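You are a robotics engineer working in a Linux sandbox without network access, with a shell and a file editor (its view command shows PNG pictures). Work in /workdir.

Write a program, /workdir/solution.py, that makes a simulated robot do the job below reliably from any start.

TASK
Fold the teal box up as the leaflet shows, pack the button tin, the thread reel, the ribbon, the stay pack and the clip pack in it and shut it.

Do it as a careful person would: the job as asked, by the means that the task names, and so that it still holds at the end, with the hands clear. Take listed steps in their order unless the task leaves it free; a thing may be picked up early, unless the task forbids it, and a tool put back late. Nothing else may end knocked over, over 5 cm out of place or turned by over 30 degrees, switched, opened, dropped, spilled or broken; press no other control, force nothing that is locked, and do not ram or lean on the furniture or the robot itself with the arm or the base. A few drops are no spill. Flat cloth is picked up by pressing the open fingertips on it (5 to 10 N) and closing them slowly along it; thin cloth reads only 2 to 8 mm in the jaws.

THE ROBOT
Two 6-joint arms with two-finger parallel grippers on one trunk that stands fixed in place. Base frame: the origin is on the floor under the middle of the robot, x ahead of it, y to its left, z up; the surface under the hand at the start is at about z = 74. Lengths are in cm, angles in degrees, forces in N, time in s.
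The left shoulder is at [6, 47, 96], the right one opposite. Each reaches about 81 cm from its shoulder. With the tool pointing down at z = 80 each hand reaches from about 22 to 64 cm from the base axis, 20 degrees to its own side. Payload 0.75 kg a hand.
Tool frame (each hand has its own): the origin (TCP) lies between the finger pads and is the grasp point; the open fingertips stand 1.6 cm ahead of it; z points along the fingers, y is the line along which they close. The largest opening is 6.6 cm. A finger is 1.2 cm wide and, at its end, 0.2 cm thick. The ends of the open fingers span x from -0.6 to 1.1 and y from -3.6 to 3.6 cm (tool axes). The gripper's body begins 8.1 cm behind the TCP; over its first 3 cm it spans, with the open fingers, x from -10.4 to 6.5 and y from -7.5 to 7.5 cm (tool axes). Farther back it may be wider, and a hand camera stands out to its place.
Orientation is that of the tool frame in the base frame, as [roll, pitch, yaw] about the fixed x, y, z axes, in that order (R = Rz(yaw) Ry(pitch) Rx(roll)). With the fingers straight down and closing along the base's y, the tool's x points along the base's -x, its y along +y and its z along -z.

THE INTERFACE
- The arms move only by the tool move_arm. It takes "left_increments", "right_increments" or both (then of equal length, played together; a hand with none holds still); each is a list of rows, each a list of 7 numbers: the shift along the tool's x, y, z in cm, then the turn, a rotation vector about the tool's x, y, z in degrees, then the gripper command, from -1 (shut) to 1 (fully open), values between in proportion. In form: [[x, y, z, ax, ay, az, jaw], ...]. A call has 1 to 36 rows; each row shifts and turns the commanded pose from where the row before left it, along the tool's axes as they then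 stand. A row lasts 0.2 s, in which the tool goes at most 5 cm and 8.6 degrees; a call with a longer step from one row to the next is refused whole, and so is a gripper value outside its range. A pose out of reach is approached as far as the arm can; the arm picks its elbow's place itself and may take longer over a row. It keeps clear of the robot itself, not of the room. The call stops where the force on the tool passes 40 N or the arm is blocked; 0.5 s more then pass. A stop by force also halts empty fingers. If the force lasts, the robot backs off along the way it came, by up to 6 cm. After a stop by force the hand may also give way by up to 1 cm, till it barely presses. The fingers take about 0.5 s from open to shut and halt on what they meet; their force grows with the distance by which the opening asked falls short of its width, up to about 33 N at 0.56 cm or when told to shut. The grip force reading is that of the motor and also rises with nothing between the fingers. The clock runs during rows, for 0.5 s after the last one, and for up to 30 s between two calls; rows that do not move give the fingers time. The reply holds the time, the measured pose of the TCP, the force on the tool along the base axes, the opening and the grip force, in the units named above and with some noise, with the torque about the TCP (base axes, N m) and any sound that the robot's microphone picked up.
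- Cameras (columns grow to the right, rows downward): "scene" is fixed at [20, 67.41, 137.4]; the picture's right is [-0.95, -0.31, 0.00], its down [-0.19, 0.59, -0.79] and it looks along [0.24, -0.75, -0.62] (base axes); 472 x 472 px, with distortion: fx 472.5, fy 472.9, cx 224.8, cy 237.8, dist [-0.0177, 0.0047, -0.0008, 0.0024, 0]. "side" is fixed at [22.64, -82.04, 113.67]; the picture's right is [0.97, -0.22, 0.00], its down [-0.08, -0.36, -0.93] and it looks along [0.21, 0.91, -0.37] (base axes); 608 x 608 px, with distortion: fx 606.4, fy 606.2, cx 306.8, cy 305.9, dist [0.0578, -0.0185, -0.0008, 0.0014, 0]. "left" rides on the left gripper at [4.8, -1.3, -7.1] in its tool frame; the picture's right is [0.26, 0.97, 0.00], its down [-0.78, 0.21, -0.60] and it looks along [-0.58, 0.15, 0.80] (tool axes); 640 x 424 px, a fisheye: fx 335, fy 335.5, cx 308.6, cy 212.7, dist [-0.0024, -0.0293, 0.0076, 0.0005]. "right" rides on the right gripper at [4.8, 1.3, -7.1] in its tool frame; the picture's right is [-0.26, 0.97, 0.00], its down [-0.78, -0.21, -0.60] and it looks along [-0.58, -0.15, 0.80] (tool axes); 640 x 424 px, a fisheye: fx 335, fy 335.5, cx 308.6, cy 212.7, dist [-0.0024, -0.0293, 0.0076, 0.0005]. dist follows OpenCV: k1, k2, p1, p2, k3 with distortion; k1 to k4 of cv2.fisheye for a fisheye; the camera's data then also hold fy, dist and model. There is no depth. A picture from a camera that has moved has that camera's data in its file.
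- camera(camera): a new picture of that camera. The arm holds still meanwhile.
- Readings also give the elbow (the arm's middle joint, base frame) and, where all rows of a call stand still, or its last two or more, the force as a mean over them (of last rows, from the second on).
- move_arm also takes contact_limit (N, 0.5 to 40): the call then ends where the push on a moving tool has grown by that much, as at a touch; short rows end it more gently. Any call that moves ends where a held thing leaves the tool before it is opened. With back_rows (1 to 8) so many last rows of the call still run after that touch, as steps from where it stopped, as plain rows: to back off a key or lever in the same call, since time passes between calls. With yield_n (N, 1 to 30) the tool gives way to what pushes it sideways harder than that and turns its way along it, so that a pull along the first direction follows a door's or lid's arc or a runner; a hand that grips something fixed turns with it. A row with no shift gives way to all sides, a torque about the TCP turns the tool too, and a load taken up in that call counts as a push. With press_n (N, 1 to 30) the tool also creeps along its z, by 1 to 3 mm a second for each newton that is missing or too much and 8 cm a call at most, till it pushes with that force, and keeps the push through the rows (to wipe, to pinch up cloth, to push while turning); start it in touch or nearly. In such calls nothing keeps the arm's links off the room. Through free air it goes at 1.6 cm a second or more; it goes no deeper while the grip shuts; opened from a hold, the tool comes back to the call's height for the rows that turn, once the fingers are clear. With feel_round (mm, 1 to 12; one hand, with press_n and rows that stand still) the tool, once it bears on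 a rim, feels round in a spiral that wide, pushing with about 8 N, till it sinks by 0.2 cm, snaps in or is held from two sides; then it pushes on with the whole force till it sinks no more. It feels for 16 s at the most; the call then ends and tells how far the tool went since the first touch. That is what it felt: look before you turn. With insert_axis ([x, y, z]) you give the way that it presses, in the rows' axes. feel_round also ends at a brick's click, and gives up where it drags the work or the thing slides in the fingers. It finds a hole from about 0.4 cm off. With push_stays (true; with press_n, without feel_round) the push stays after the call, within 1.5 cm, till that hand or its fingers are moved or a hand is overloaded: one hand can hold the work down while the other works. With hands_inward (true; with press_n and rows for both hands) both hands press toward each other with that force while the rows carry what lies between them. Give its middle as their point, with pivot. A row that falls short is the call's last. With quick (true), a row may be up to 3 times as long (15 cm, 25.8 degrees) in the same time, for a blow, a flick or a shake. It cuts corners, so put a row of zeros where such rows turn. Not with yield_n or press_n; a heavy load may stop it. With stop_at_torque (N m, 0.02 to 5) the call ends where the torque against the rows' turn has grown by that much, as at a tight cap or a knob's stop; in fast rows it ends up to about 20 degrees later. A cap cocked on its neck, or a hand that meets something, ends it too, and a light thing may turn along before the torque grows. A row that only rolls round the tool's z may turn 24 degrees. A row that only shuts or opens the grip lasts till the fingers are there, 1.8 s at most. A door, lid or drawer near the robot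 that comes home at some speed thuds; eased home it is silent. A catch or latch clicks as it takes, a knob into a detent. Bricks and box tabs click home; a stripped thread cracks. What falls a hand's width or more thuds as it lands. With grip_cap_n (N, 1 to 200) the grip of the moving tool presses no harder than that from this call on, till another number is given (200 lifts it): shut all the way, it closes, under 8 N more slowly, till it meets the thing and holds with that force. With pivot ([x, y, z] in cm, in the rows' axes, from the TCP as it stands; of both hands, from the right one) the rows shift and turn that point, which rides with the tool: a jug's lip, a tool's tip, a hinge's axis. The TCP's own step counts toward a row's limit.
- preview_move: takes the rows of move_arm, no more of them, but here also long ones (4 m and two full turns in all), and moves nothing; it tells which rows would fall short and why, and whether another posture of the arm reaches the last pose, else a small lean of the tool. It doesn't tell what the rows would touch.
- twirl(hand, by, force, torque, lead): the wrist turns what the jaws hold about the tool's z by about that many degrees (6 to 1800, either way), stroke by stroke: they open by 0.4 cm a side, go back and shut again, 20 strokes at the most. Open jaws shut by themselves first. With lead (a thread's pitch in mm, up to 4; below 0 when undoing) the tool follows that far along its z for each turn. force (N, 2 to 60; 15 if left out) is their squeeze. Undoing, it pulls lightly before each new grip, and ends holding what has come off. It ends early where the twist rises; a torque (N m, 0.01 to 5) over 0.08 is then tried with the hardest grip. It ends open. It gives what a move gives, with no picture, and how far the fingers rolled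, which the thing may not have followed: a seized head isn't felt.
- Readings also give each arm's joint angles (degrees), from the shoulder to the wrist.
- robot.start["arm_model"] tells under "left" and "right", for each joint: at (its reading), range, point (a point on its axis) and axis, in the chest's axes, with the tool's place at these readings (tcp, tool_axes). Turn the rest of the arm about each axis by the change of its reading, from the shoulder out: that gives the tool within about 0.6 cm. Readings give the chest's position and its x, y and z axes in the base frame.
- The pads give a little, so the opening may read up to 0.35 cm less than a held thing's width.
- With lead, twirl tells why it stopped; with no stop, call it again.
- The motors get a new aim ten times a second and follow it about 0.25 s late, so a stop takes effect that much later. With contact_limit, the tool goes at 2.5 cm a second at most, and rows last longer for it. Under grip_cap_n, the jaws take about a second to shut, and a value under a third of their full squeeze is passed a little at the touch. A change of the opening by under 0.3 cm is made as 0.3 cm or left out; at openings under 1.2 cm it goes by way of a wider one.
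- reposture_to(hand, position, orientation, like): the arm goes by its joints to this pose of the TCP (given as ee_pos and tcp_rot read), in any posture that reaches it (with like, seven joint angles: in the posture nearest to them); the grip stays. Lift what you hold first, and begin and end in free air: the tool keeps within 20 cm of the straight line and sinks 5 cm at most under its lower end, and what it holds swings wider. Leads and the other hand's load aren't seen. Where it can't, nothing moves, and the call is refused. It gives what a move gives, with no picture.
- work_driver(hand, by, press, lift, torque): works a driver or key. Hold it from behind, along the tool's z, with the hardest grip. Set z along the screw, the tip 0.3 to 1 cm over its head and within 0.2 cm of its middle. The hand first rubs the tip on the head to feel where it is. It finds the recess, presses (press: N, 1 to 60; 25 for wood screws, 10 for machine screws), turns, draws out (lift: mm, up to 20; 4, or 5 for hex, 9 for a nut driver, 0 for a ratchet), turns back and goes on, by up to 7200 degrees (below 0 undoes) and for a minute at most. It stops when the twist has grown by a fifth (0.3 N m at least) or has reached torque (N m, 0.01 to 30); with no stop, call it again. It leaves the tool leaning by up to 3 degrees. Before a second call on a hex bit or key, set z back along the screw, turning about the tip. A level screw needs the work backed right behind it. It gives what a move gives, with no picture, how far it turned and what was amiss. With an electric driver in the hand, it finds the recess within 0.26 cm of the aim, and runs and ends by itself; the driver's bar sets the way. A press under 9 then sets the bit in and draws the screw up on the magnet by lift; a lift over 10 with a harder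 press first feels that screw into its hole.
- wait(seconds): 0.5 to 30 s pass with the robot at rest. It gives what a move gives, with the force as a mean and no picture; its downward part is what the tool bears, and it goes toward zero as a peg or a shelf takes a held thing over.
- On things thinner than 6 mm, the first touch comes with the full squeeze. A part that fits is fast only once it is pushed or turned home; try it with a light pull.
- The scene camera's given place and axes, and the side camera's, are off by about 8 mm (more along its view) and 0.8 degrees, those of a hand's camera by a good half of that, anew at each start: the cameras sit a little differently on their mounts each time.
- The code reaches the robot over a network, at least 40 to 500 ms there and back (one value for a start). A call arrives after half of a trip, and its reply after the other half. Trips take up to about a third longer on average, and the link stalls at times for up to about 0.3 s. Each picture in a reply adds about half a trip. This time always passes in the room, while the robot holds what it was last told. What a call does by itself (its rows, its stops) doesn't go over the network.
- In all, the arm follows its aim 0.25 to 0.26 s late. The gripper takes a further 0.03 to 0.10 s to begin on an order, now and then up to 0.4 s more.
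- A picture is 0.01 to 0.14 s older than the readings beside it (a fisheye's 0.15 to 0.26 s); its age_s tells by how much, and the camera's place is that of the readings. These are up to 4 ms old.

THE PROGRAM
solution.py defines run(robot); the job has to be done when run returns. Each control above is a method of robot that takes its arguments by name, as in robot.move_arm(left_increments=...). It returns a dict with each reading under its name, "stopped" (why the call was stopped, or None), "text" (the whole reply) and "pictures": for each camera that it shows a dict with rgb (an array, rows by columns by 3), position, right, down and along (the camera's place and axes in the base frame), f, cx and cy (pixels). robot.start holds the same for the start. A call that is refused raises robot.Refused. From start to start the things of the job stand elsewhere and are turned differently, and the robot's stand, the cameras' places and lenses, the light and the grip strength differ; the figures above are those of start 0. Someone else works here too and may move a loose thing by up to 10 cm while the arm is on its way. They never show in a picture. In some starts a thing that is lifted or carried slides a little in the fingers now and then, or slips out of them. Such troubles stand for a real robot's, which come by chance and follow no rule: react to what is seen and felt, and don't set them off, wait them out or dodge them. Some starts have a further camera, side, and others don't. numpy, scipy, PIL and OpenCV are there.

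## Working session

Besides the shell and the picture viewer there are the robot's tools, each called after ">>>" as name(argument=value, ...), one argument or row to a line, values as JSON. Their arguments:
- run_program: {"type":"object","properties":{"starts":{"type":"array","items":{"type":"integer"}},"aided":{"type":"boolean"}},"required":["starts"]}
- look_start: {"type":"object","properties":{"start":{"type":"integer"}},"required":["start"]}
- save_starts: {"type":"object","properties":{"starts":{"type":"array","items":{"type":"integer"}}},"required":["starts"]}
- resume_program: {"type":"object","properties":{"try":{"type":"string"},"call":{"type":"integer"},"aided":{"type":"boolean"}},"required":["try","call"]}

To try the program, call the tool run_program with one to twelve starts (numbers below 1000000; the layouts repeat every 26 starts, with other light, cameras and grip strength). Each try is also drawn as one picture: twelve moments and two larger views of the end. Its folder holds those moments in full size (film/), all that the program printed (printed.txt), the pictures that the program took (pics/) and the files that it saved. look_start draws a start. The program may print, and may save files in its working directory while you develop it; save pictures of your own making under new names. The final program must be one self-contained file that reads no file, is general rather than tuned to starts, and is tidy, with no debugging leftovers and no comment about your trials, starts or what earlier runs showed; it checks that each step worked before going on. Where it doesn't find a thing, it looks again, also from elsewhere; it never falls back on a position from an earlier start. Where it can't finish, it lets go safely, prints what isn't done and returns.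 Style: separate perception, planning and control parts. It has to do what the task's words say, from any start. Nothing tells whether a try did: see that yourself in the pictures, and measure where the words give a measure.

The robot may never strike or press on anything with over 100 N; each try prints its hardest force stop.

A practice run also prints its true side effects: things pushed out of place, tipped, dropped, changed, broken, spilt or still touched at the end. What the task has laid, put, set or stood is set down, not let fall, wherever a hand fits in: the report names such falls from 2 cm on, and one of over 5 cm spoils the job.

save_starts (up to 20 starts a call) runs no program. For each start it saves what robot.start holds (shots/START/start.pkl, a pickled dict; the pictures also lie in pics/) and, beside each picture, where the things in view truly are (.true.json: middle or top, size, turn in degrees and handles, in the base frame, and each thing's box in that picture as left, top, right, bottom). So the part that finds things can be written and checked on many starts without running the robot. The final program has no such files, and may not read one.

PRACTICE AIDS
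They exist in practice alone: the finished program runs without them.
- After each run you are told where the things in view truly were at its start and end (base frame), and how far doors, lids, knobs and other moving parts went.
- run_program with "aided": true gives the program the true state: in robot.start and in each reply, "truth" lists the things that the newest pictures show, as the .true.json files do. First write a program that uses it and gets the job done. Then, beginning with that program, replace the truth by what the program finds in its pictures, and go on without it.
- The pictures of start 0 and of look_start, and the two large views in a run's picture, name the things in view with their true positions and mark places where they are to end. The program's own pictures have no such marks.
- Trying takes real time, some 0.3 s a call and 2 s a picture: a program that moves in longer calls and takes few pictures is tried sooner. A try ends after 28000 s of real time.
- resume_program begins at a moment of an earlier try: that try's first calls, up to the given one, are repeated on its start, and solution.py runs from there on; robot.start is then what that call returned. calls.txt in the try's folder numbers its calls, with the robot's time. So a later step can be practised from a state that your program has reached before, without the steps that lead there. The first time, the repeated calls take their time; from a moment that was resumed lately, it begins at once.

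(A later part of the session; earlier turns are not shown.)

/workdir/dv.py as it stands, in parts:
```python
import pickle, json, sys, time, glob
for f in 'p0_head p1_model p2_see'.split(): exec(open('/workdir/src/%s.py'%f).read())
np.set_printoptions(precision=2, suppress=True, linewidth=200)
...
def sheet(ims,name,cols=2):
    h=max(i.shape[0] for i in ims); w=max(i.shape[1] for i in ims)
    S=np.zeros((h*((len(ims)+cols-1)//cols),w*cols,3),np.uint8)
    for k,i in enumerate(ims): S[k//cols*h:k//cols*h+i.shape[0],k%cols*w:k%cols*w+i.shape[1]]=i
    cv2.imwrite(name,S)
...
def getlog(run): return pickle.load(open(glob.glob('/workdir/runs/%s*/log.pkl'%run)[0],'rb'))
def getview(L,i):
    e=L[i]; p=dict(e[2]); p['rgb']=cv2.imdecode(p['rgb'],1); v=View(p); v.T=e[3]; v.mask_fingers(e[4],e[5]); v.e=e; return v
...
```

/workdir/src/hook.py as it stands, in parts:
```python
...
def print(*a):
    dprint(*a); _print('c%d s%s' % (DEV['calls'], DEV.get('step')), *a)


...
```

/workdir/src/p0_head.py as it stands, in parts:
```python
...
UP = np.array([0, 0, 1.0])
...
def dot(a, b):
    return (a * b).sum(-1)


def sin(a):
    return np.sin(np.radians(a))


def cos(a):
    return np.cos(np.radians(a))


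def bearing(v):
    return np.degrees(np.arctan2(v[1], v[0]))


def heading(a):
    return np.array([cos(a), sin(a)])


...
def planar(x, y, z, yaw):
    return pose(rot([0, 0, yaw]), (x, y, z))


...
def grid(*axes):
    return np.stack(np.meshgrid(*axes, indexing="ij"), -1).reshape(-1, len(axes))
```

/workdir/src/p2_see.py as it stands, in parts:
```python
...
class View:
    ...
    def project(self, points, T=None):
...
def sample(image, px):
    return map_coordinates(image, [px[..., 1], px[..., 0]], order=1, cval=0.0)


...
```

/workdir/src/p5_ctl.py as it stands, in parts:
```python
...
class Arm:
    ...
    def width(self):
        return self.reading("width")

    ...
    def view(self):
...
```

```bash
cd /workdir; cat runs/061_start0/dev.txt | cut -c1-170 | head -90; cat calls.py
```

```text
== 9 fold in the lid's flap c231 t560
  c234 t566 #4 211/4 @37.4 4.5 -16 err -0.01 0.32 0.07 0.3   
  c239 t577 #11 214/4 @38.7 2.8 -7 err -0.00 0.29 0.07 -0.1   
  c244 t587 #18 221/5 @38.8 2.8 -6 err 0.09 0.29 0.11 0.5   
  c249 t596 #25 223/5 @38.9 2.7 -6 err -0.00 0.36 0.10 0.5   
  c252 t603 #30 102/1 @39.0 2.7 -6 err 0.09 0.35 0.16 0.5 FL1 | FL0
Setback: stopped in row 23 (left hand): the force on the tool passed its limit at 47 N (the readings are from after the stop); the commanded pose is now the measured one
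  c262 t623 #43 310/23 @39.0 2.3 -6 err 0.05 0.45 0.05 0.5 FL15 | FL18
  c264 t627 #47 101/2 @39.0 2.3 -6 err 0.00 0.38 0.16 0.2 FL20 | FL18
  c270 t644 #55 100/0 @39.1 2.3 -6 err 0.09 0.36 0.12 0.1 FL59 | FL59
== 10 fold in the lid's right wing c270 t644
  c272 t649 #59 182/7 @39.0 2.4 -6 err 0.01 0.47 0.15 0.2 RW0 | RW0
  c278 t665 #67 169/5 @38.6 2.5 -5 err 0.07 0.48 0.17 -0.2 RW6 | RW15
  c284 t682 #75 139/4 @37.7 2.5 -3 err 0.02 0.39 0.08 0.3 RW23 | RW32
  c291 t704 #84 179/7 @37.6 2.6 -3 err 0.05 0.44 0.15 -0.0 RW86 | RW85
  c297 t723 #92 163/4 @37.4 2.7 -3 err 0.11 0.38 0.11 0.3 RW93 | RW95
== 11 fold in the lid's left wing c297 t723
  c299 t725 #96 219/2 @37.4 2.7 -3 err 0.12 0.37 0.13 0.0 LW7 | LW0
  c305 t741 #104 216/2 @38.6 2.2 -4 err 0.10 0.44 0.14 0.3 LW13 | LW20
  c311 t757 #112 221/1 @39.2 2.0 -4 err 0.16 0.41 0.15 0.3 LW46 | LW46
  c318 t778 #121 202/0 @39.3 1.9 -4 err 0.05 0.42 0.15 0.1 LW85 | LW85
  c324 t797 #129 209/25 @39.5 1.7 -4 err 0.16 0.42 0.18 0.3 LW94 | LW93
== 12 raise the back wall c324 t797
  c327 t803 #134 108/4 @39.2 1.2 -3 err -0.05 -0.05 0.15 0.6   
  c332 t814 #141 171/7 @39.4 1.8 -4 err 0.09 0.46 0.14 0.1 BW0 L0 | L0
  c339 t833 #150 282/8 @39.5 1.6 -4 err 0.15 0.15 0.06 0.2 BW15 L17 | 
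  c346 t854 #159 261/6 @39.3 1.6 -4 err 0.02 0.22 0.07 0.2 BW38 L22 | 
== 13 shut the lid c347 t860
  c349 t864 #164 36/4 @39.2 1.2 -3 err -0.07 -0.17 0.07 1.2 BW28 L26 | 
  c354 t877 #171 226/5 @39.5 1.5 -4 err 0.22 0.12 0.17 0.2 BW40 L19 | 
  c375 t930 #194 82/1 @39.8 1.7 0 err -0.21 -0.01 0.03 0.3 BW50 L49 | 
Setback: the lid doesn't stay shut
  c380 t939 #202 152/55 @40.0 1.8 1 err 0.01 0.14 0.42 0.8 BW77 L15 | L50
  c382 t949 #206 43/6 @40.0 1.6 0 err -0.02 -0.12 0.03 0.4 BW43 L3 | L50
  c387 t964 #213 47/3 @41.4 1.0 1 err 1.32 -0.73 -0.06 0.6 BW66 L34 | 
  c389 t972 #217 155/19 @40.1 2.1 0 err 0.02 0.41 0.19 0.2 BW55 L45 | 
  c410 t1024 #240 77/3 @40.8 2.4 4 err -0.33 -0.10 0.00 0.4 BW53 L48 | 
Setback: the lid doesn't stay shut
  c415 t1033 #248 109/72 @41.2 2.3 4 err 0.08 -0.24 0.30 0.3 BW81 L10 | L52
  c415 t1033 #249 248/68 @41.0 2.5 5 err -0.05 0.01 -0.10 0.9 BW76 L15 | L52
  c417 t1048 #253 36/12 @41.0 2.1 7 err -0.07 -0.37 -0.04 3.3 BW45 L-2 | L52
  c422 t1062 #260 40/84 @39.4 0.8 5 err -1.74 -1.69 0.05 0.9 BW31 L45 | L52
  c422 t1062 #261 57/51 @40.0 -2.9 5 err -1.13 -5.40 0.07 0.6 BW75 L84 | L52
Setback: the box doesn't look as expected
  c428 t1080 #270 116/59 @43.6 2.8 6 err 0.14 -0.52 0.08 -0.1 BW37 L52 | L48
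  c428 t1080 #271 224/33 @43.4 3.2 7 err -0.13 -0.07 0.04 0.6 BW66 L13 | L48
  c430 t1095 #275 56/3 @43.5 3.1 6 err 0.01 -0.16 0.08 0.4 BW32 L16 | L48
  c435 t1109 #282 82/19 @45.2 4.1 6 err 1.74 0.86 -0.03 -0.1 BW53 L65 | 
  c437 t1118 #286 110/28 @43.7 3.3 6 err 0.25 0.15 0.02 -0.1 BW48 L42 | 
  c439 t1127 #290 160/11 @44.0 3.2 6 err 0.45 -0.00 -0.04 -0.2 BW42 L49 | 
  c460 t1179 #313 78/2 @44.0 3.3 9 err 0.01 -0.06 0.02 1.0 BW43 L61 | L52
Setback: the lid doesn't stay shut
  c465 t1187 #321 77/49 @45.7 3.5 9 err 1.74 0.13 0.30 1.2 BW84 L17 | L52
  c465 t1187 #322 259/53 @43.9 3.4 9 err -0.08 0.05 -0.10 1.2 BW56 L45 | L52
  c467 t1202 #326 51/1 @44.0 3.3 10 err 0.01 -0.09 0.02 1.5 BW54 L48 | L52
  c472 t1216 #333 143/33 @44.2 3.8 9 err 0.22 0.36 0.25 -0.4 BW55 L50 | L52
  c493 t1268 #356 82/4 @44.6 4.0 12 err -0.26 -0.16 0.05 0.4 BW49 L54 | 
Setback: the lid doesn't stay shut
Traceback (most recent call last):
  File "solution.py", line 1483, in run
    job.attempt(*steps[i][1:])
    ~~~~~~~~~~~^^^^^^^^^^^^^^^
  File "solution.py", line 1092, in attempt
    raise Unfinished("five attempts came to nothing")
<run_path>.Unfinished: five attempts came to nothing

ile "solution.py", line 1483, in run
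    job.attempt(*steps[i][1:])
    ~~~~~~~~~~~^^^^^^^^^^^^^^^
  File "solution.py", line 1092, in attempt
    raise Unfinished("five attempts came to nothing")
<run_path>.Unfinished: five attempts came to nothing
 44.9 4.2 12.0 FW89 WT80 IW99 FL50 LS89 LFE90 LW91 RS89 RFE90
real 1925 s
#!/usr/bin/env python3
exec(open('/workdir/dv.py').read())
run,a,b=sys.argv[1],int(sys.argv[2]),int(sys.argv[3]); hands=[h for h in HANDS if len(sys.argv)<5 or h[0] in sys.argv[4]]
for e in getlog(run):
    if e[0]=='call' and a<=e[1]<=b and e[2]!='camera':
        s='c%d t%.0f %s'%(e[1],e[3]['t'],e[2][:4])
        for h in hands:
            k=Kinematics(h); g,q=e[5][h]; T=k.forward(q); G=k.forward(g); p=apply(T,(.36,0,TIP)); d=p-apply(G,(.36,0,TIP))
            s+=' %s %.1f %.1f %.2f d %.2f %.2f %.2f F %.0f %.0f %.0f w%.2f g%.0f'%(h[0].upper(),*p[:2],p[2]-74,*d,*e[3][h+'_ft_force'],e[3][h+'_width'],e[3][h+'_gripper_force'])
        print(s,'|',e[4] if len(sys.argv)<6 else ' '.join(x for x in e[4].split() if x[0] in '-0123456789' or x.rstrip('-0123456789') in sys.argv[5].split(',')),(e[3].get('stopped') or '')[:60])
```

View /workdir/runs/061_start0/film.png

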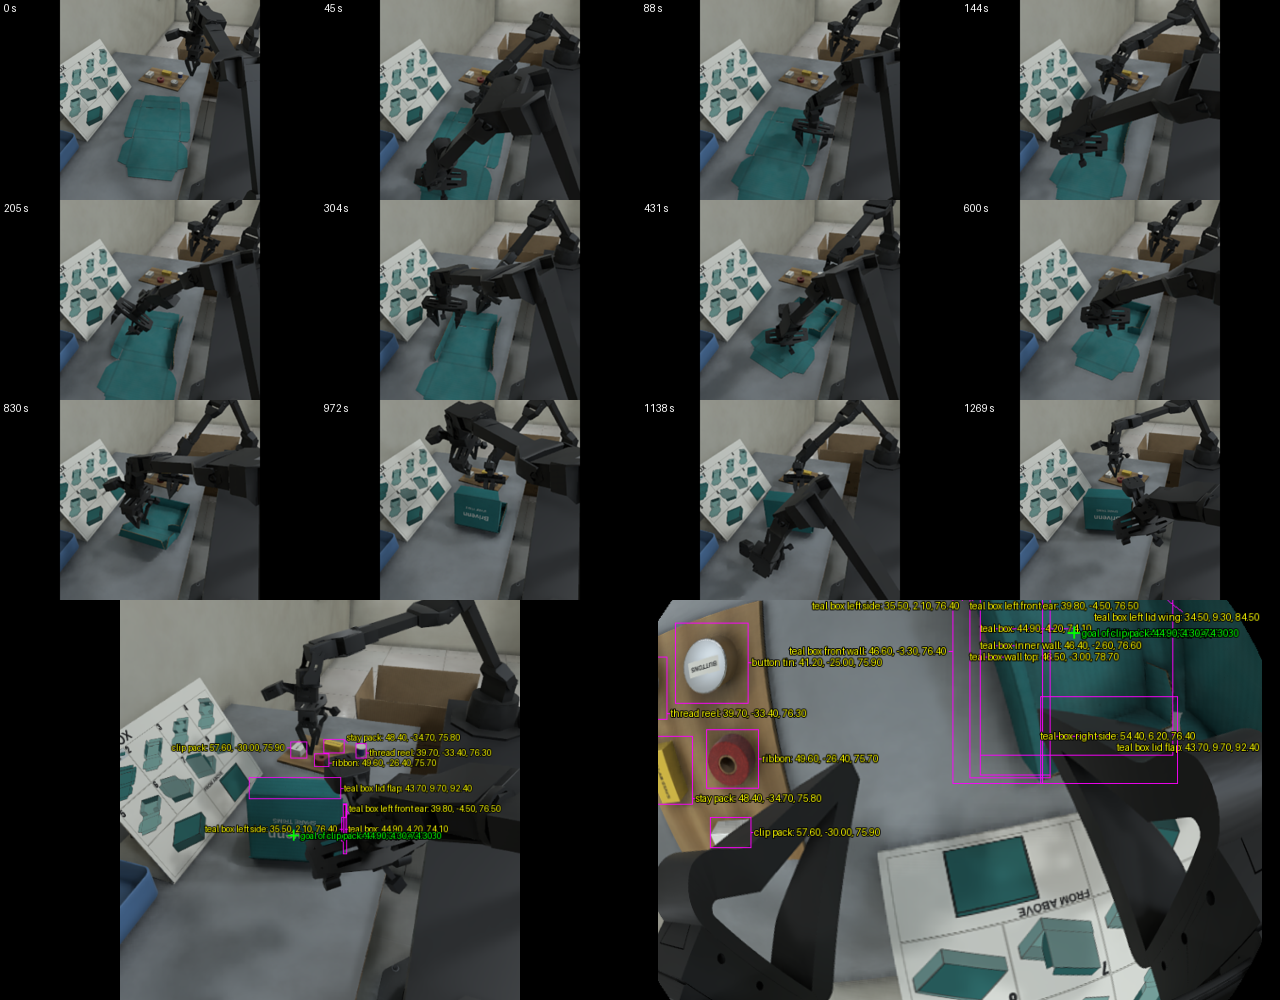

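```bash
cd /workdir; ./calls.py 061_start0 352 375 lr BW,L,FL,LW,RW | cut -c1-215; echo; ./calls.py 061_start0 252 258 l FL | cut -c1-200; cat exp/e25.py | head -80; cat runs/061_start0/calls.txt | sed -n 350,356p | cut -c1-200
```

```text
c352 t876 move L 40.8 21.1 29.26 d 0.07 -0.05 0.21 F 2 -1 -4 w6.58 g0 R 39.0 -5.8 5.26 d 0.10 0.02 0.01 F 2 1 15 w0.00 g26 | 39.3 1.4 -4.0 FL59 
c353 t877 move L 40.4 24.0 26.45 d 0.06 -0.11 -0.03 F 12 -4 2 w6.58 g0 R 39.0 -5.8 5.26 d 0.10 0.02 0.01 F 1 2 16 w0.00 g26 | 39.3 1.4 -4.0 FL59 
c355 t885 move L 41.2 25.8 17.76 d 0.04 0.01 -0.07 F 1 -1 4 w6.58 g0 R 39.0 -5.8 5.25 d 0.10 0.03 0.00 F 2 2 15 w0.00 g26 | 39.3 1.4 -4.0 L16 FL59 
c356 t888 move L 41.0 25.8 6.02 d -0.19 0.03 0.18 F -6 0 5 w6.58 g0 R 39.0 -5.8 5.26 d 0.11 0.03 0.01 F 1 1 16 w0.00 g25 | 39.3 1.3 -4.0 L16 FL59 
c357 t891 move L 40.3 10.1 5.80 d 0.20 0.02 -0.03 F -7 5 6 w6.58 g0 R 39.0 -5.8 5.26 d 0.10 0.03 0.00 F 2 1 16 w0.00 g26 | 39.3 1.3 -4.0 BW82 L23 
c358 t892 move L 40.4 8.3 5.72 d 0.44 0.27 -0.12 F -7 7 5 w6.56 g0 R 39.0 -5.8 5.25 d 0.11 0.03 -0.00 F 1 1 16 w0.00 g25 | 39.3 1.3 -4.0 BW90 L29 
c359 t895 move L 40.6 7.4 4.98 d 0.71 0.17 0.17 F 1 3 -3 w6.58 g0 R 39.0 -5.8 5.24 d 0.10 0.02 -0.01 F 1 1 16 w0.00 g26 | 39.3 1.3 -4.0 BW91 L64 FL59 
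c360 t896 move L 40.5 7.4 5.05 d 0.60 0.16 0.24 F 5 0 -4 w6.58 g0 R 39.0 -5.8 5.25 d 0.10 0.02 -0.00 F 1 0 16 w0.00 g26 | 39.3 1.3 -4.0 BW91 L63 FL59 
c361 t898 move L 40.5 7.3 5.05 d 0.59 0.13 0.25 F 4 -1 -4 w6.58 g0 R 39.0 -5.8 5.25 d 0.10 0.02 -0.00 F 1 1 16 w0.00 g25 | 39.3 1.3 -4.0 BW91 L63 FL59 
c362 t900 move L 40.5 7.3 5.07 d 0.59 0.11 0.27 F 4 -2 -4 w6.60 g0 R 38.7 -9.1 6.20 d 0.01 0.20 0.15 F 6 5 -8 w0.00 g26 | 39.3 1.3 -4.0 BW90 L63 FL59 
c363 t901 move L 40.4 7.1 4.73 d 0.51 0.12 0.31 F -6 5 5 w6.60 g1 R 38.7 -9.1 6.19 d -0.01 0.19 0.14 F 8 6 -7 w0.00 g26 | 39.3 1.1 -4.0 BW90 L70 FL59 
c364 t902 move L 40.2 7.0 4.41 d 0.28 0.00 -0.01 F -6 6 6 w6.60 g1 R 38.7 -9.1 6.19 d -0.01 0.19 0.14 F 7 6 -8 w0.00 g25 | 39.2 1.0 -4.0 BW90 L74 FL59 
c365 t904 move L 40.2 7.0 4.41 d 0.28 -0.00 -0.01 F -5 4 4 w6.60 g0 R 38.7 -8.5 6.69 d -0.03 0.08 0.02 F -6 -4 4 w0.00 g26 | 39.2 1.0 -4.0 BW90 L74 FL59 
c366 t908 move L 40.5 7.4 4.32 d 0.64 0.40 -0.10 F -5 8 6 w6.56 g0 R 40.2 -5.3 6.38 d 1.18 -1.13 0.11 F -8 -15 9 w0.00 g26 | 39.7 1.9 -1.0 BW86 L81 FL71 
c367 t910 move L 40.9 7.6 4.47 d 1.06 0.88 0.74 F -13 18 18 w6.54 g0 R 40.6 -5.1 6.38 d 1.60 -0.96 0.91 F -12 -19 16 w0.00 g26 | 40.0 2.1 -1.0 BW86 L81 FL71 
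c368 t912 move L 40.1 6.8 3.85 d 0.18 0.04 0.13 F -2 3 5 w6.60 g0 R 38.8 -9.0 8.73 d 0.00 0.03 0.06 F 8 6 -7 w0.00 g26 | 39.2 1.6 -1.0 BW90 L84 FL52 RW94 
c369 t915 move L 40.0 6.8 3.85 d 0.16 0.03 0.13 F -2 3 5 w6.60 g0 R 39.0 -3.9 7.86 d 0.08 -0.23 0.01 F 1 1 5 w0.00 g25 | 39.2 1.6 -1.0 BW90 L84 FL51 
c370 t918 move L 39.9 6.8 3.71 d 0.06 0.01 -0.02 F -2 2 4 w6.60 g0 R 39.1 -3.6 5.87 d 0.13 0.10 0.52 F 0 -0 9 w0.00 g26 | 39.2 1.6 -1.0 BW90 L86 FL31 
c371 t920 move L 40.2 9.7 7.61 d 0.10 -0.04 -0.10 F 10 -8 -7 w6.58 g0 R 39.1 -3.5 5.85 d 0.13 0.12 0.50 F 1 -1 8 w0.00 g26 | 39.2 1.6 -1.0 BW90 L87 FL29 
c372 t922 move L 40.2 9.8 7.58 d 0.06 -0.01 -0.13 F 10 -7 -7 w6.58 g0 R 38.8 -3.6 12.37 d -0.17 0.04 0.02 F 1 1 -7 w0.00 g26 | 39.1 1.4 -2.0 BW82 L65 FL47 RW94 
c373 t925 move L 28.2 29.7 20.19 d -0.04 -0.01 -0.21 F 5 -3 1 w6.58 g0 R 38.8 -3.6 12.39 d -0.17 0.02 0.04 F 0 1 -5 w0.00 g26 | 39.1 1.4 -2.0 L65 FL48 LW92 RW94 
c374 t930 move L 28.2 29.7 20.19 d -0.04 -0.01 -0.21 F 3 -2 -1 w6.58 g0 R 38.8 -12.4 14.75 d 0.19 -0.07 0.15 F 2 1 -5 w6.60 g0 | 40.0 1.7 0.0 FL51 LW92 

c253 t606 move L 41.3 29.8 1.02 d -0.27 0.06 0.11 F 2 -1 4 w6.60 g0 | 38.9 2.3 -6.0 FL0 
c254 t608 move L 41.2 29.9 0.18 d -0.45 0.18 -0.13 F -2 1 29 w6.60 g0 | 38.9 2.3 -6.0 FL0 
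c255 t609 move L 41.1 29.7 0.21 d -0.48 0.27 -0.12 F -8 14 30 w5.98 g17 | 38.9 2.4 -6.0 FL0 
c256 t615 move L 41.3 29.9 2.26 d -0.25 1.00 -6.52 F 1 -0 7 w5.40 g0 | 38.9 2.2 -6.0 FL18 stopped in row 23 (left hand): the force on the tool passed 
c257 t618 move L 41.2 28.5 12.31 d -0.33 -0.39 3.53 F 1 -1 -6 w6.60 g0 | 39.0 1.9 -6.0 FL18 
c258 t618 repo L 41.1 28.5 12.13 d -0.06 0.02 -0.18 F 1 -2 4 w6.60 g0 | 39.0 1.9 -6.0 FL18 

def work(g):
    L, R = g.L, g.R
    g.resume()
    hold_front(g, R)
    lift_lid(g, L)
    cr = push_lid(g, L)
    tip = lambda: cr.tips(L.now(), g.r['left_width']).ravel()
    def servo(T, n=2):
        L.to(T, step=0.3, turn=3)
        for _ in range(n):
            L.bias += np.clip(L.q() - L.goal, -2, 2) * 0.8
            L.run([L.goal], hold=1)
    servo(straddle(cr, 38, 0.5), 1)
    lid_state(g, 'servo %s %s' % (tip(), L.bias))
    L.bias[0] = 0; L.run([L.goal] * 2, hold=1)
    lid_state(g, 'slack %s' % tip())
    R.press([0, 0, 0]); R.goal = R.q()
    R.to(pose(None, (0, 0, 0.6)) @ R.now(), hold=2)
    R.to(pose(None, cr.T[:3, :3] @ [-3.5, 0, 0.2]) @ R.now())
    lid_state(g, 'back %s' % tip())
    servo(straddle(cr, 34, 0.4, 2.4), 1)
    lid_state(g, 'down %s' % tip())
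    B = g.box()
    c2 = Crease(B, (0, 0), (0, 1), 0, 1)
    Rr = B[:3, :3] @ tool(110, 55, 0)
    at = lambda u, z: tip_at(Rr, apply(c2.T, [u, 0, z]), (-0.13, 0, 1.6))
    rt = lambda: apply(inv(c2.T) @ R.now(), [-0.13, 0, 1.6])
    R.to([at(-10.5, 7.0), at(-9.5, 7.0)]); R.learn()
    lid_state(g, 'ready %s' % rt())
    for u, z in ((-7.2, 6.8), (-6.3, 6.7), (-5.5, 6.6)):
        R.to(at(u, z), step=0.3)
        lid_state(g, 'pushed %s %s' % (tip(), rt()))
    together(g, {L: L.line([straddle(cr, 30, 0.3, 1.9)], step=0.15), R: R.line([at(-5.5, 5.8)], step=0.25)})
    lid_state(g, 'in %s %s' % (tip(), rt()))
    g.snap('scene')
    R.to([at(-8.5, 6.5), at(-10, 9)], step=0.7)
    lid_state(g, 'left')
    Rr = B[:3, :3] @ tool(115, 35, 0)
    at = lambda u, z: tip_at(Rr, apply(c2.T, [u, 0, z]), (0.85, 0, 1.6))
    R.to([at(-9, 11), at(-5.3, 9.5), at(-5.3, 7.5)])
    for z in (6.0, 5.0, 4.6, 4.2):
        R.to(at(-5.3, z), step=0.3)
        lid_state(g, 'z %.1f %.2f' % (z, R.err()[2]))
    L.to(pose(None, B[:3, :3] @ [0, 3, 4]) @ L.now())
    lid_state(g, 'L off')
    R.to(at(-5.3, 12), step=0.7)
    lid_state(g, 'R off')
    g.r = g.robot.wait(seconds=10)
    lid_state(g, 'end')
350 871.8 s move_arm
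351 873.8 s move_arm
352 875.5 s move_arm
353 876.9 s move_arm
354 877.3 s camera
355 885.4 s move_arm
356 887.5 s move_arm
```

```bash
cd /workdir
cat > t_a.py <<'E'
exec(open('dv.py').read())
ims=[]
for run in ('059_start3','059_start17'):
    L=getlog(run); idx=[i for i,e in enumerate(L) if e[0]=='view'][-3:]
    for i in idx[:2]:
        v=getview(L,i); ims.append(v.rgb[...,::-1].astype(np.uint8))
sheet(ims,'v/t.png')
E
python3 t_a.py
```

```text
(no output)
```

View /workdir/v/t.png

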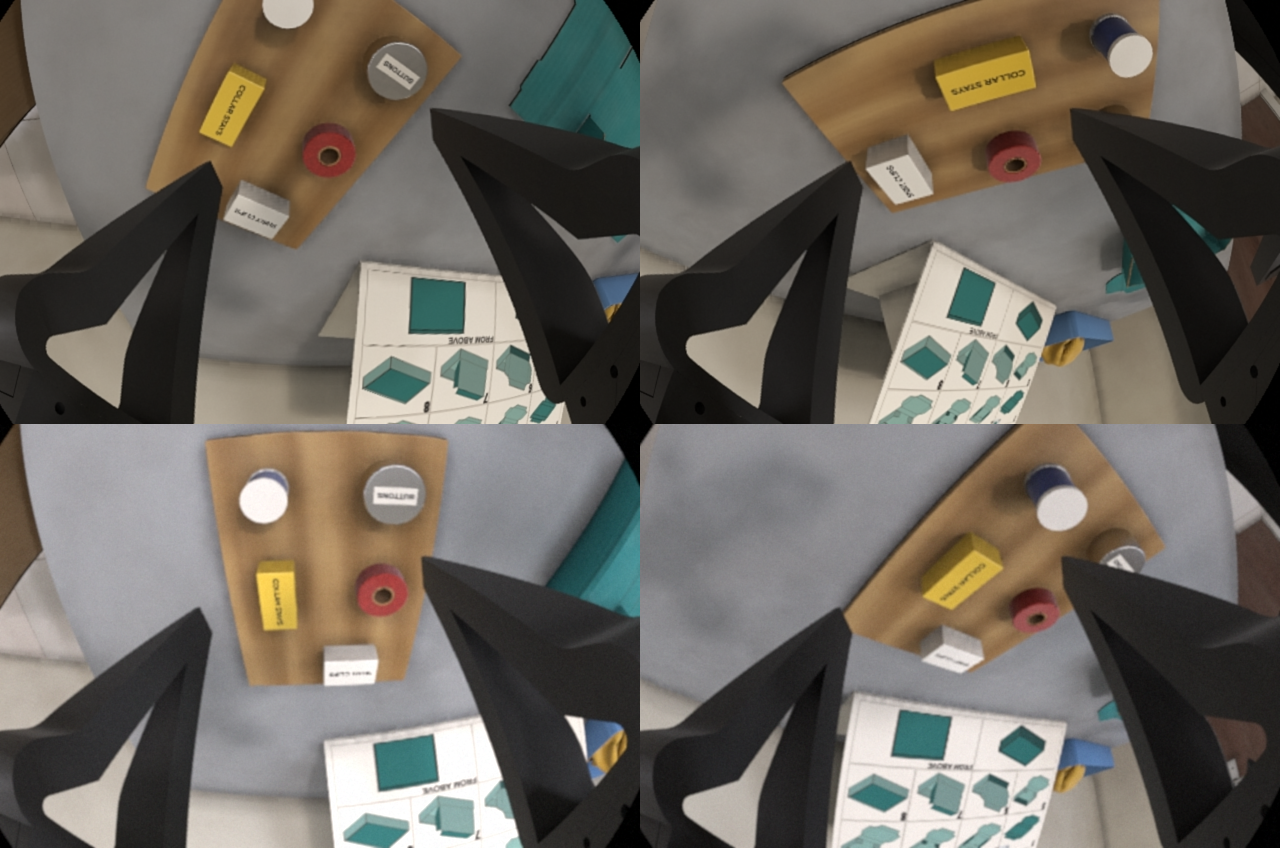

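```bash
cd /workdir; cat >> src/p1_model.py <<'E'


class Trim(NamedTuple):
    """A thing to pack; the jaws close across its width."""
    length: float
    width: float
    height: float
    round: bool
    tint: tuple     # ranges of its top's brightness, redness and yellowness, as logarithms against the table's
    slot: tuple     # its place in the box, and the hand's azimuth there

    def rim(self):
        """Points round the top, and the way outward at each."""
        if self.round:
            out = heading(np.arange(0, 360, 15)).T
            points = out * self.width / 2
        else:
            out = np.repeat([(1.0, 0), (0, 1), (-1, 0), (0, -1)], 6, axis=0)
            along = out[:, ::-1] * np.tile(np.linspace(-0.75, 0.75, 6), 4)[:, None]
            points = (out + along) * [self.length / 2, self.width / 2]
        return np.c_[points, np.full(24, self.height)], np.c_[out, np.zeros(24)]


WHITE = ((0.2, 2), (-0.15, 0.15), (-0.2, 0.22))
TRIMS = {"button tin": Trim(4.3, 4.3, 2.2, True, ((-0.5, 0.25), (-0.15, 0.15), (-0.2, 0.22)), (-3.6, 3.5, 75)),
         "thread reel": Trim(3, 3, 3, True, WHITE, (4.8, -1.9, 90)),
         "ribbon": Trim(4.2, 4.2, 1.8, True, ((-1, 0.2), (0.5, 2), (-0.3, 0.35)), (3.4, 3.5, 70)),
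         "stay pack": Trim(5.5, 2.8, 2, False, ((-0.3, 0.8), (0, 0.35), (0.72, 3)), (0, -1.9, 90)),
         "clip pack": Trim(5, 3.4, 2.2, False, WHITE, (-4.9, -1.9, 90))}
E
cat > src/p3_items.py <<'E'


# ---------------------------------------------------------------- perception: the trims

class TrimSearch:
    """Finds a trim in a view by the colour of its top and the steps in colour along its rims."""

    def __init__(self, view, trim):
        self.view, self.trim = view, trim
        red, green, blue = cv2.split(np.log(cv2.GaussianBlur(view.rgb, (0, 0), 1) + 4))
        tint = np.array([(red + green + blue) / 3, red - green, green - blue])
        plain = (view.clear > 0) & (np.abs(tint[1:]).max(0) < 0.2) & (view.light > 50)
        self.tint = tint - np.median(tint[:, plain], axis=1)[:, None, None]
        self.likeness = np.prod([np.clip(np.minimum(layer - low, high - layer) / 0.1 + 0.5, 0, 1)
                                 for layer, (low, high) in zip(self.tint, trim.tint)], axis=0)

    def pixels(self, places, points):
        """Where points of the trim show, for each of its places (x, y, z, yaw)."""
        c, s = cos(places[:, 3:]), sin(places[:, 3:])
        x, y, z = points.T
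        return self.view.project(np.stack([c * x - s * y, s * x + c * y, z + 0 * c], -1) + places[:, None, :3])

    def steps(self, places, points, out, margin):
        """From 0 to 1, how much the colour changes across each point of a rim, and whether it shows."""
        inside, outside = (self.pixels(places, points + k * margin * out) for k in (-1, 1))
        change = np.linalg.norm([sample(layer, inside) - sample(layer, outside) for layer in self.tint], axis=0)
        return change / (change + 0.15), sample(self.view.clear, outside) * sample(self.view.clear, inside)

    def scores(self, places, margin):
        points, out = self.trim.rim()
        top, shows = self.steps(places, points, out, margin)
        foot, foot_shows = self.steps(places, points * [1, 1, 0], out, margin)
        eye = self.view.T[:2, 3] - places[:, :2]
        foot_shows *= cos(bearing(eye.T)[:, None] - places[:, 3:] - bearing(out.T)) > self.trim.length / np.hypot(*eye.T)[:, None] / 2 + 0.2
        colour = sample(self.likeness, self.pixels(places, points - 0.4 * out))
        count = np.maximum(shows.sum(1), 18)
        return (dot(top, shows) + dot(foot, foot_shows)) / (count + foot_shows.sum(1)) * dot(colour, shows) / count

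    def find(self, middle, reach):
        """The trim's pose within reach of a point on what it stands on, and from 0 to 1 how well it fits."""
        places = grid(*[np.arange(-reach, reach, 0.4)] * 2, [0], [0]) + [*middle, 0]
        inner = self.trim.rim()[0][::4] * [0.5, 0.5, 1]
        places = places[sample(self.likeness * self.view.clear, self.pixels(places, inner)).mean(1) > 0.4]
        if not len(places):
            return None, 0
        turns = np.array([0] if self.trim.round else [-2, -1, 0, 1, 2])
        places = np.concatenate([places + [0, 0, 0, yaw] for yaw in range(0, 1 if self.trim.round else 180, 15)])
        best = places[self.scores(places, 0.35).argmax()]
        for step, margin in ((0.16, 0.2), (0.08, 0.1), (0.04, 0.07)):
            sight = best[:3] + self.trim.height * UP - self.view.T[:3, 3]
            moves = step * grid(*[np.arange(-2, 3)] * 2, 2.5 * np.arange(-2, 3), 25 * turns)
            places = best + moves + np.outer(moves[:, 2], [*sight[:2] / sight[2], 0, 0])
            best = places[(self.scores(places, margin) - 0.015 * (places[:, 2] - middle[2]) ** 2).argmax()]
        return planar(*best), self.scores(best[None], 0.2)[0]
E
sed -i 's/p0_head p1_model p2_see/p0_head p1_model p2_see p3_items/' dv.py
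cat > t_items.py <<'E'
exec(open('dv.py').read())
for run in ('059_start0','059_start3','059_start7','059_start12','059_start17','059_start22'):
    L=getlog(run); idx=[i for i,e in enumerate(L) if e[0]=='view'][-3:]
    for i in idx:
        v=getview(L,i); t=v.e[6]; t=t['things'] if isinstance(t,dict) else t; d={x['name']:x for x in t}
        s='%s:%d '%(run[9:],i); t0=time.time()
        for n,trim in TRIMS.items():
            T,sc=TrimSearch(v,trim).find((44,-30,74.5),20)
            if T is None: s+='| none '; continue
            if n in d:
                e=T[:3,3]+UP*trim.height/2-d[n]['centre']
                s+='|%.2f %5.2f %5.2f %5.2f'%(sc,*e)+('' if trim.round else ' %3.0f'%((bearing(T[:2,0])-d[n]['yaw']+90)%180-90))
            else: s+='|%.2f ?'%sc
        print(s,'%.1fs'%(time.time()-t0))
E
python3 t_items.py
```

```text
0:324 |0.72 -0.12 -0.06 -0.10|0.83 -0.07 -0.17  0.30|0.74  0.15  0.05 -0.50|0.77 -0.06 -0.08 -0.10   1|0.73 -0.43 -0.01  0.20   1 0.6s
0:327 |0.32 11.20  1.68 -0.70|0.80 -0.08 -0.47  0.10|0.73  0.19  0.58 -0.80|0.74 -0.17 -0.21 -0.10   1|0.71 -0.28 -0.13 -0.10   1 0.5s
0:330 |0.72 -0.01 -0.01 -0.20|0.82 -0.05 -0.04  0.10|0.73  0.71  0.09 -0.70|0.71  0.20 -0.10 -0.30   1|0.65 -0.14  0.16 -0.10   2 0.4s
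3:443 |0.73 -0.20 -0.29  0.10|0.53 -0.05 -0.29 -0.50|0.76  0.02 -0.36 -0.30|0.78 -0.43 -0.36  0.20  -1|0.74 -0.52 -0.45  0.40  -1 0.5s
3:446 |0.29  8.36 -0.12 -0.30|0.79 -0.21 -0.36  0.30|0.76  0.15  0.11 -0.40|0.80 -0.29 -0.36  0.10  -1|0.77 -0.36 -0.62  0.30  -1 0.6s
3:449 |0.76 -0.18 -0.27 -0.00|0.86 -0.53 -0.02  0.40|0.75  0.22 -0.44 -0.30|0.52 -0.04 -0.69 -0.50  -2|0.64 -0.60 -0.39  0.20   0 0.5s
7:310 |0.72  0.08  0.10 -0.10|0.83 -0.01  0.07  0.30|0.76  0.30  0.33 -0.50|0.76 -0.00  0.21  0.10   1|0.74 -0.26  0.15  0.20   1 0.5s
7:313 |0.29 11.05  5.47 -0.70|0.80  0.06 -0.04  0.10|0.75  0.41  1.04 -0.70|0.74  0.12  0.22 -0.10   1|0.71 -0.05  0.18  0.00   2 0.6s
7:316 |0.74  0.14  0.06 -0.10|0.74  0.04  0.05  0.10|0.74  0.67  0.25 -0.50|0.71  0.50 -0.00 -0.30   1|0.68 -0.21  0.19  0.10   0 0.4s
12:396 |0.71  0.09  0.40 -0.00|0.83  0.01  0.33  0.50|0.74  0.45  0.47 -0.50|0.78  0.01  0.33  0.30   0|0.71 -0.15  0.26  0.30  -1 0.5s
12:399 |0.31 14.84 -8.18 -0.30|0.79  0.12  0.09  0.20|0.72  0.64  1.35 -0.90|0.78  0.18  0.24  0.10   0|0.70  0.12  0.14  0.10   0 0.6s
12:402 |0.77  0.08  0.37  0.10|0.85 -0.04  0.48  0.30|0.74  0.60  0.40 -0.30|0.72  0.03  0.47  0.20  -1|0.67  0.08  0.30  0.10   0 0.5s
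17:294 |0.71  0.25  0.21  0.10|0.83  0.21  0.26  0.50|0.74  0.54  0.59 -0.60|0.75  0.23  0.43  0.10   1|0.73 -0.10  0.50  0.20   1 0.4s
17:297 |0.28 -4.57 -8.82  0.10|0.79  0.31 -0.15  0.20|0.71  0.57  1.28 -1.00|0.73  0.25  0.16  0.00   1|0.66  0.02  0.25 -0.00   2 0.5s
17:300 |0.77  0.19  0.28 -0.00|0.80  0.14  0.40  0.20|0.72  0.68  0.51 -0.50|0.66  0.66  0.33 -0.40   1|0.65  0.04  0.65 -0.10   1 0.4s
22:354 |0.73  0.01 -0.02 -0.10|0.82 -0.19 -0.02  0.40|0.76  0.29 -0.01 -0.40|0.76 -0.11 -0.13  0.10   0|0.74 -0.17 -0.26  0.20   0 0.5s
22:357 |0.32  9.51  6.43 -0.80|0.81 -0.19 -0.16  0.20|0.75  0.28  0.67 -0.60|0.75 -0.14 -0.09  0.00   0|0.69 -0.13 -0.19 -0.00   0 0.5s
22:360 |0.73  0.01 -0.00 -0.10|0.75 -0.12 -0.01  0.10|0.75  0.46 -0.04 -0.30|0.72  0.10 -0.13 -0.10   0|0.67 -0.07 -0.12  0.10   0 0.4s
```

```bash
cd /workdir; cat > t_a.py <<'E'
exec(open('dv.py').read())
V=[]
for run in ('059_start0','059_start3','059_start7','059_start12','059_start17','059_start22'):
    L=getlog(run); idx=[i for i,e in enumerate(L) if e[0]=='view'][-3:]
    for i in idx:
        v=getview(L,i); t=v.e[6]; t=t['things'] if isinstance(t,dict) else t; V.append((v,{x['name']:x for x in t}))
print({k:v for k,v in V[0][1]['ribbon'].items()})
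for n,opts in (('ribbon',[(4.2,4.2,1.8),(4.1,4.1,1.8),(4.0,4.0,1.8),(4.0,4.0,1.6),(3.9,3.9,1.6),(4.1,4.1,1.6)]),('thread reel',[(3,3,3),(3.05,3.05,3)]),('stay pack',[(5.5,2.8,2)]),('clip pack',[(5,3.4,2.2)]),('button tin',[(4.3,4.3,2.2)])):
  for o in opts:
    trim=TRIMS[n]._replace(length=o[0],width=o[1],height=o[2]); E=[]
    for v,d in V:
        T,sc=TrimSearch(v,trim).find((*d[n]['centre'][:2],74.8),3)
        if sc>.6: E.append([sc,*(T[:3,3]-[*d[n]['centre'][:2],74.8])])
    print(n,o,np.mean(E,0),np.std(E,0),len(E))
v=V[-1][0]; cv2.imwrite('v/t.png',cv2.resize(v.rgb[...,::-1].astype(np.uint8),None,fx=1.6,fy=1.6,interpolation=cv2.INTER_CUBIC))
E
python3 t_a.py
```

```text
{'name': 'ribbon', 'centre': [49.6, -26.4, 75.7], 'size': [4.2, 4.2, 1.8], 'yaw': -100.0, 'tilt': 0, 'foot_top_z': [74.8, 76.6]}
ribbon (4.2, 4.2, 1.8) [ 0.74  0.37  0.37 -0.49] [0.01 0.21 0.5  0.23] 18
ribbon (4.1, 4.1, 1.8) [ 0.74  0.14  0.2  -0.21] [0.01 0.19 0.37 0.21] 18
ribbon (4.0, 4.0, 1.8) [ 0.74 -0.11  0.05  0.08] [0.01 0.21 0.32 0.22] 18
ribbon (4.0, 4.0, 1.6) [ 0.75 -0.37 -0.12  0.53] [0.01 0.25 0.33 0.18] 18
ribbon (3.9, 3.9, 1.6) [ 0.75 -0.6  -0.3   0.82] [0.01 0.26 0.4  0.19] 18
ribbon (4.1, 4.1, 1.6) [ 0.75 -0.1   0.03  0.21] [0.01 0.17 0.3  0.15] 18
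thread reel (3, 3, 3) [ 0.81 -0.06  0.    0.29] [0.03 0.19 0.26 0.13] 17
thread reel (3.05, 3.05, 3) [0.81 0.01 0.02 0.11] [0.03 0.19 0.21 0.12] 17
stay pack (5.5, 2.8, 2) [0.75 0.02 0.06 0.04] [0.03 0.25 0.24 0.19] 17
clip pack (5, 3.4, 2.2) [ 0.7  -0.25  0.01  0.18] [0.04 0.21 0.31 0.14] 18
button tin (4.3, 4.3, 2.2) [ 0.73  0.02  0.05 -0.02] [0.02 0.14 0.21 0.1 ] 12
```

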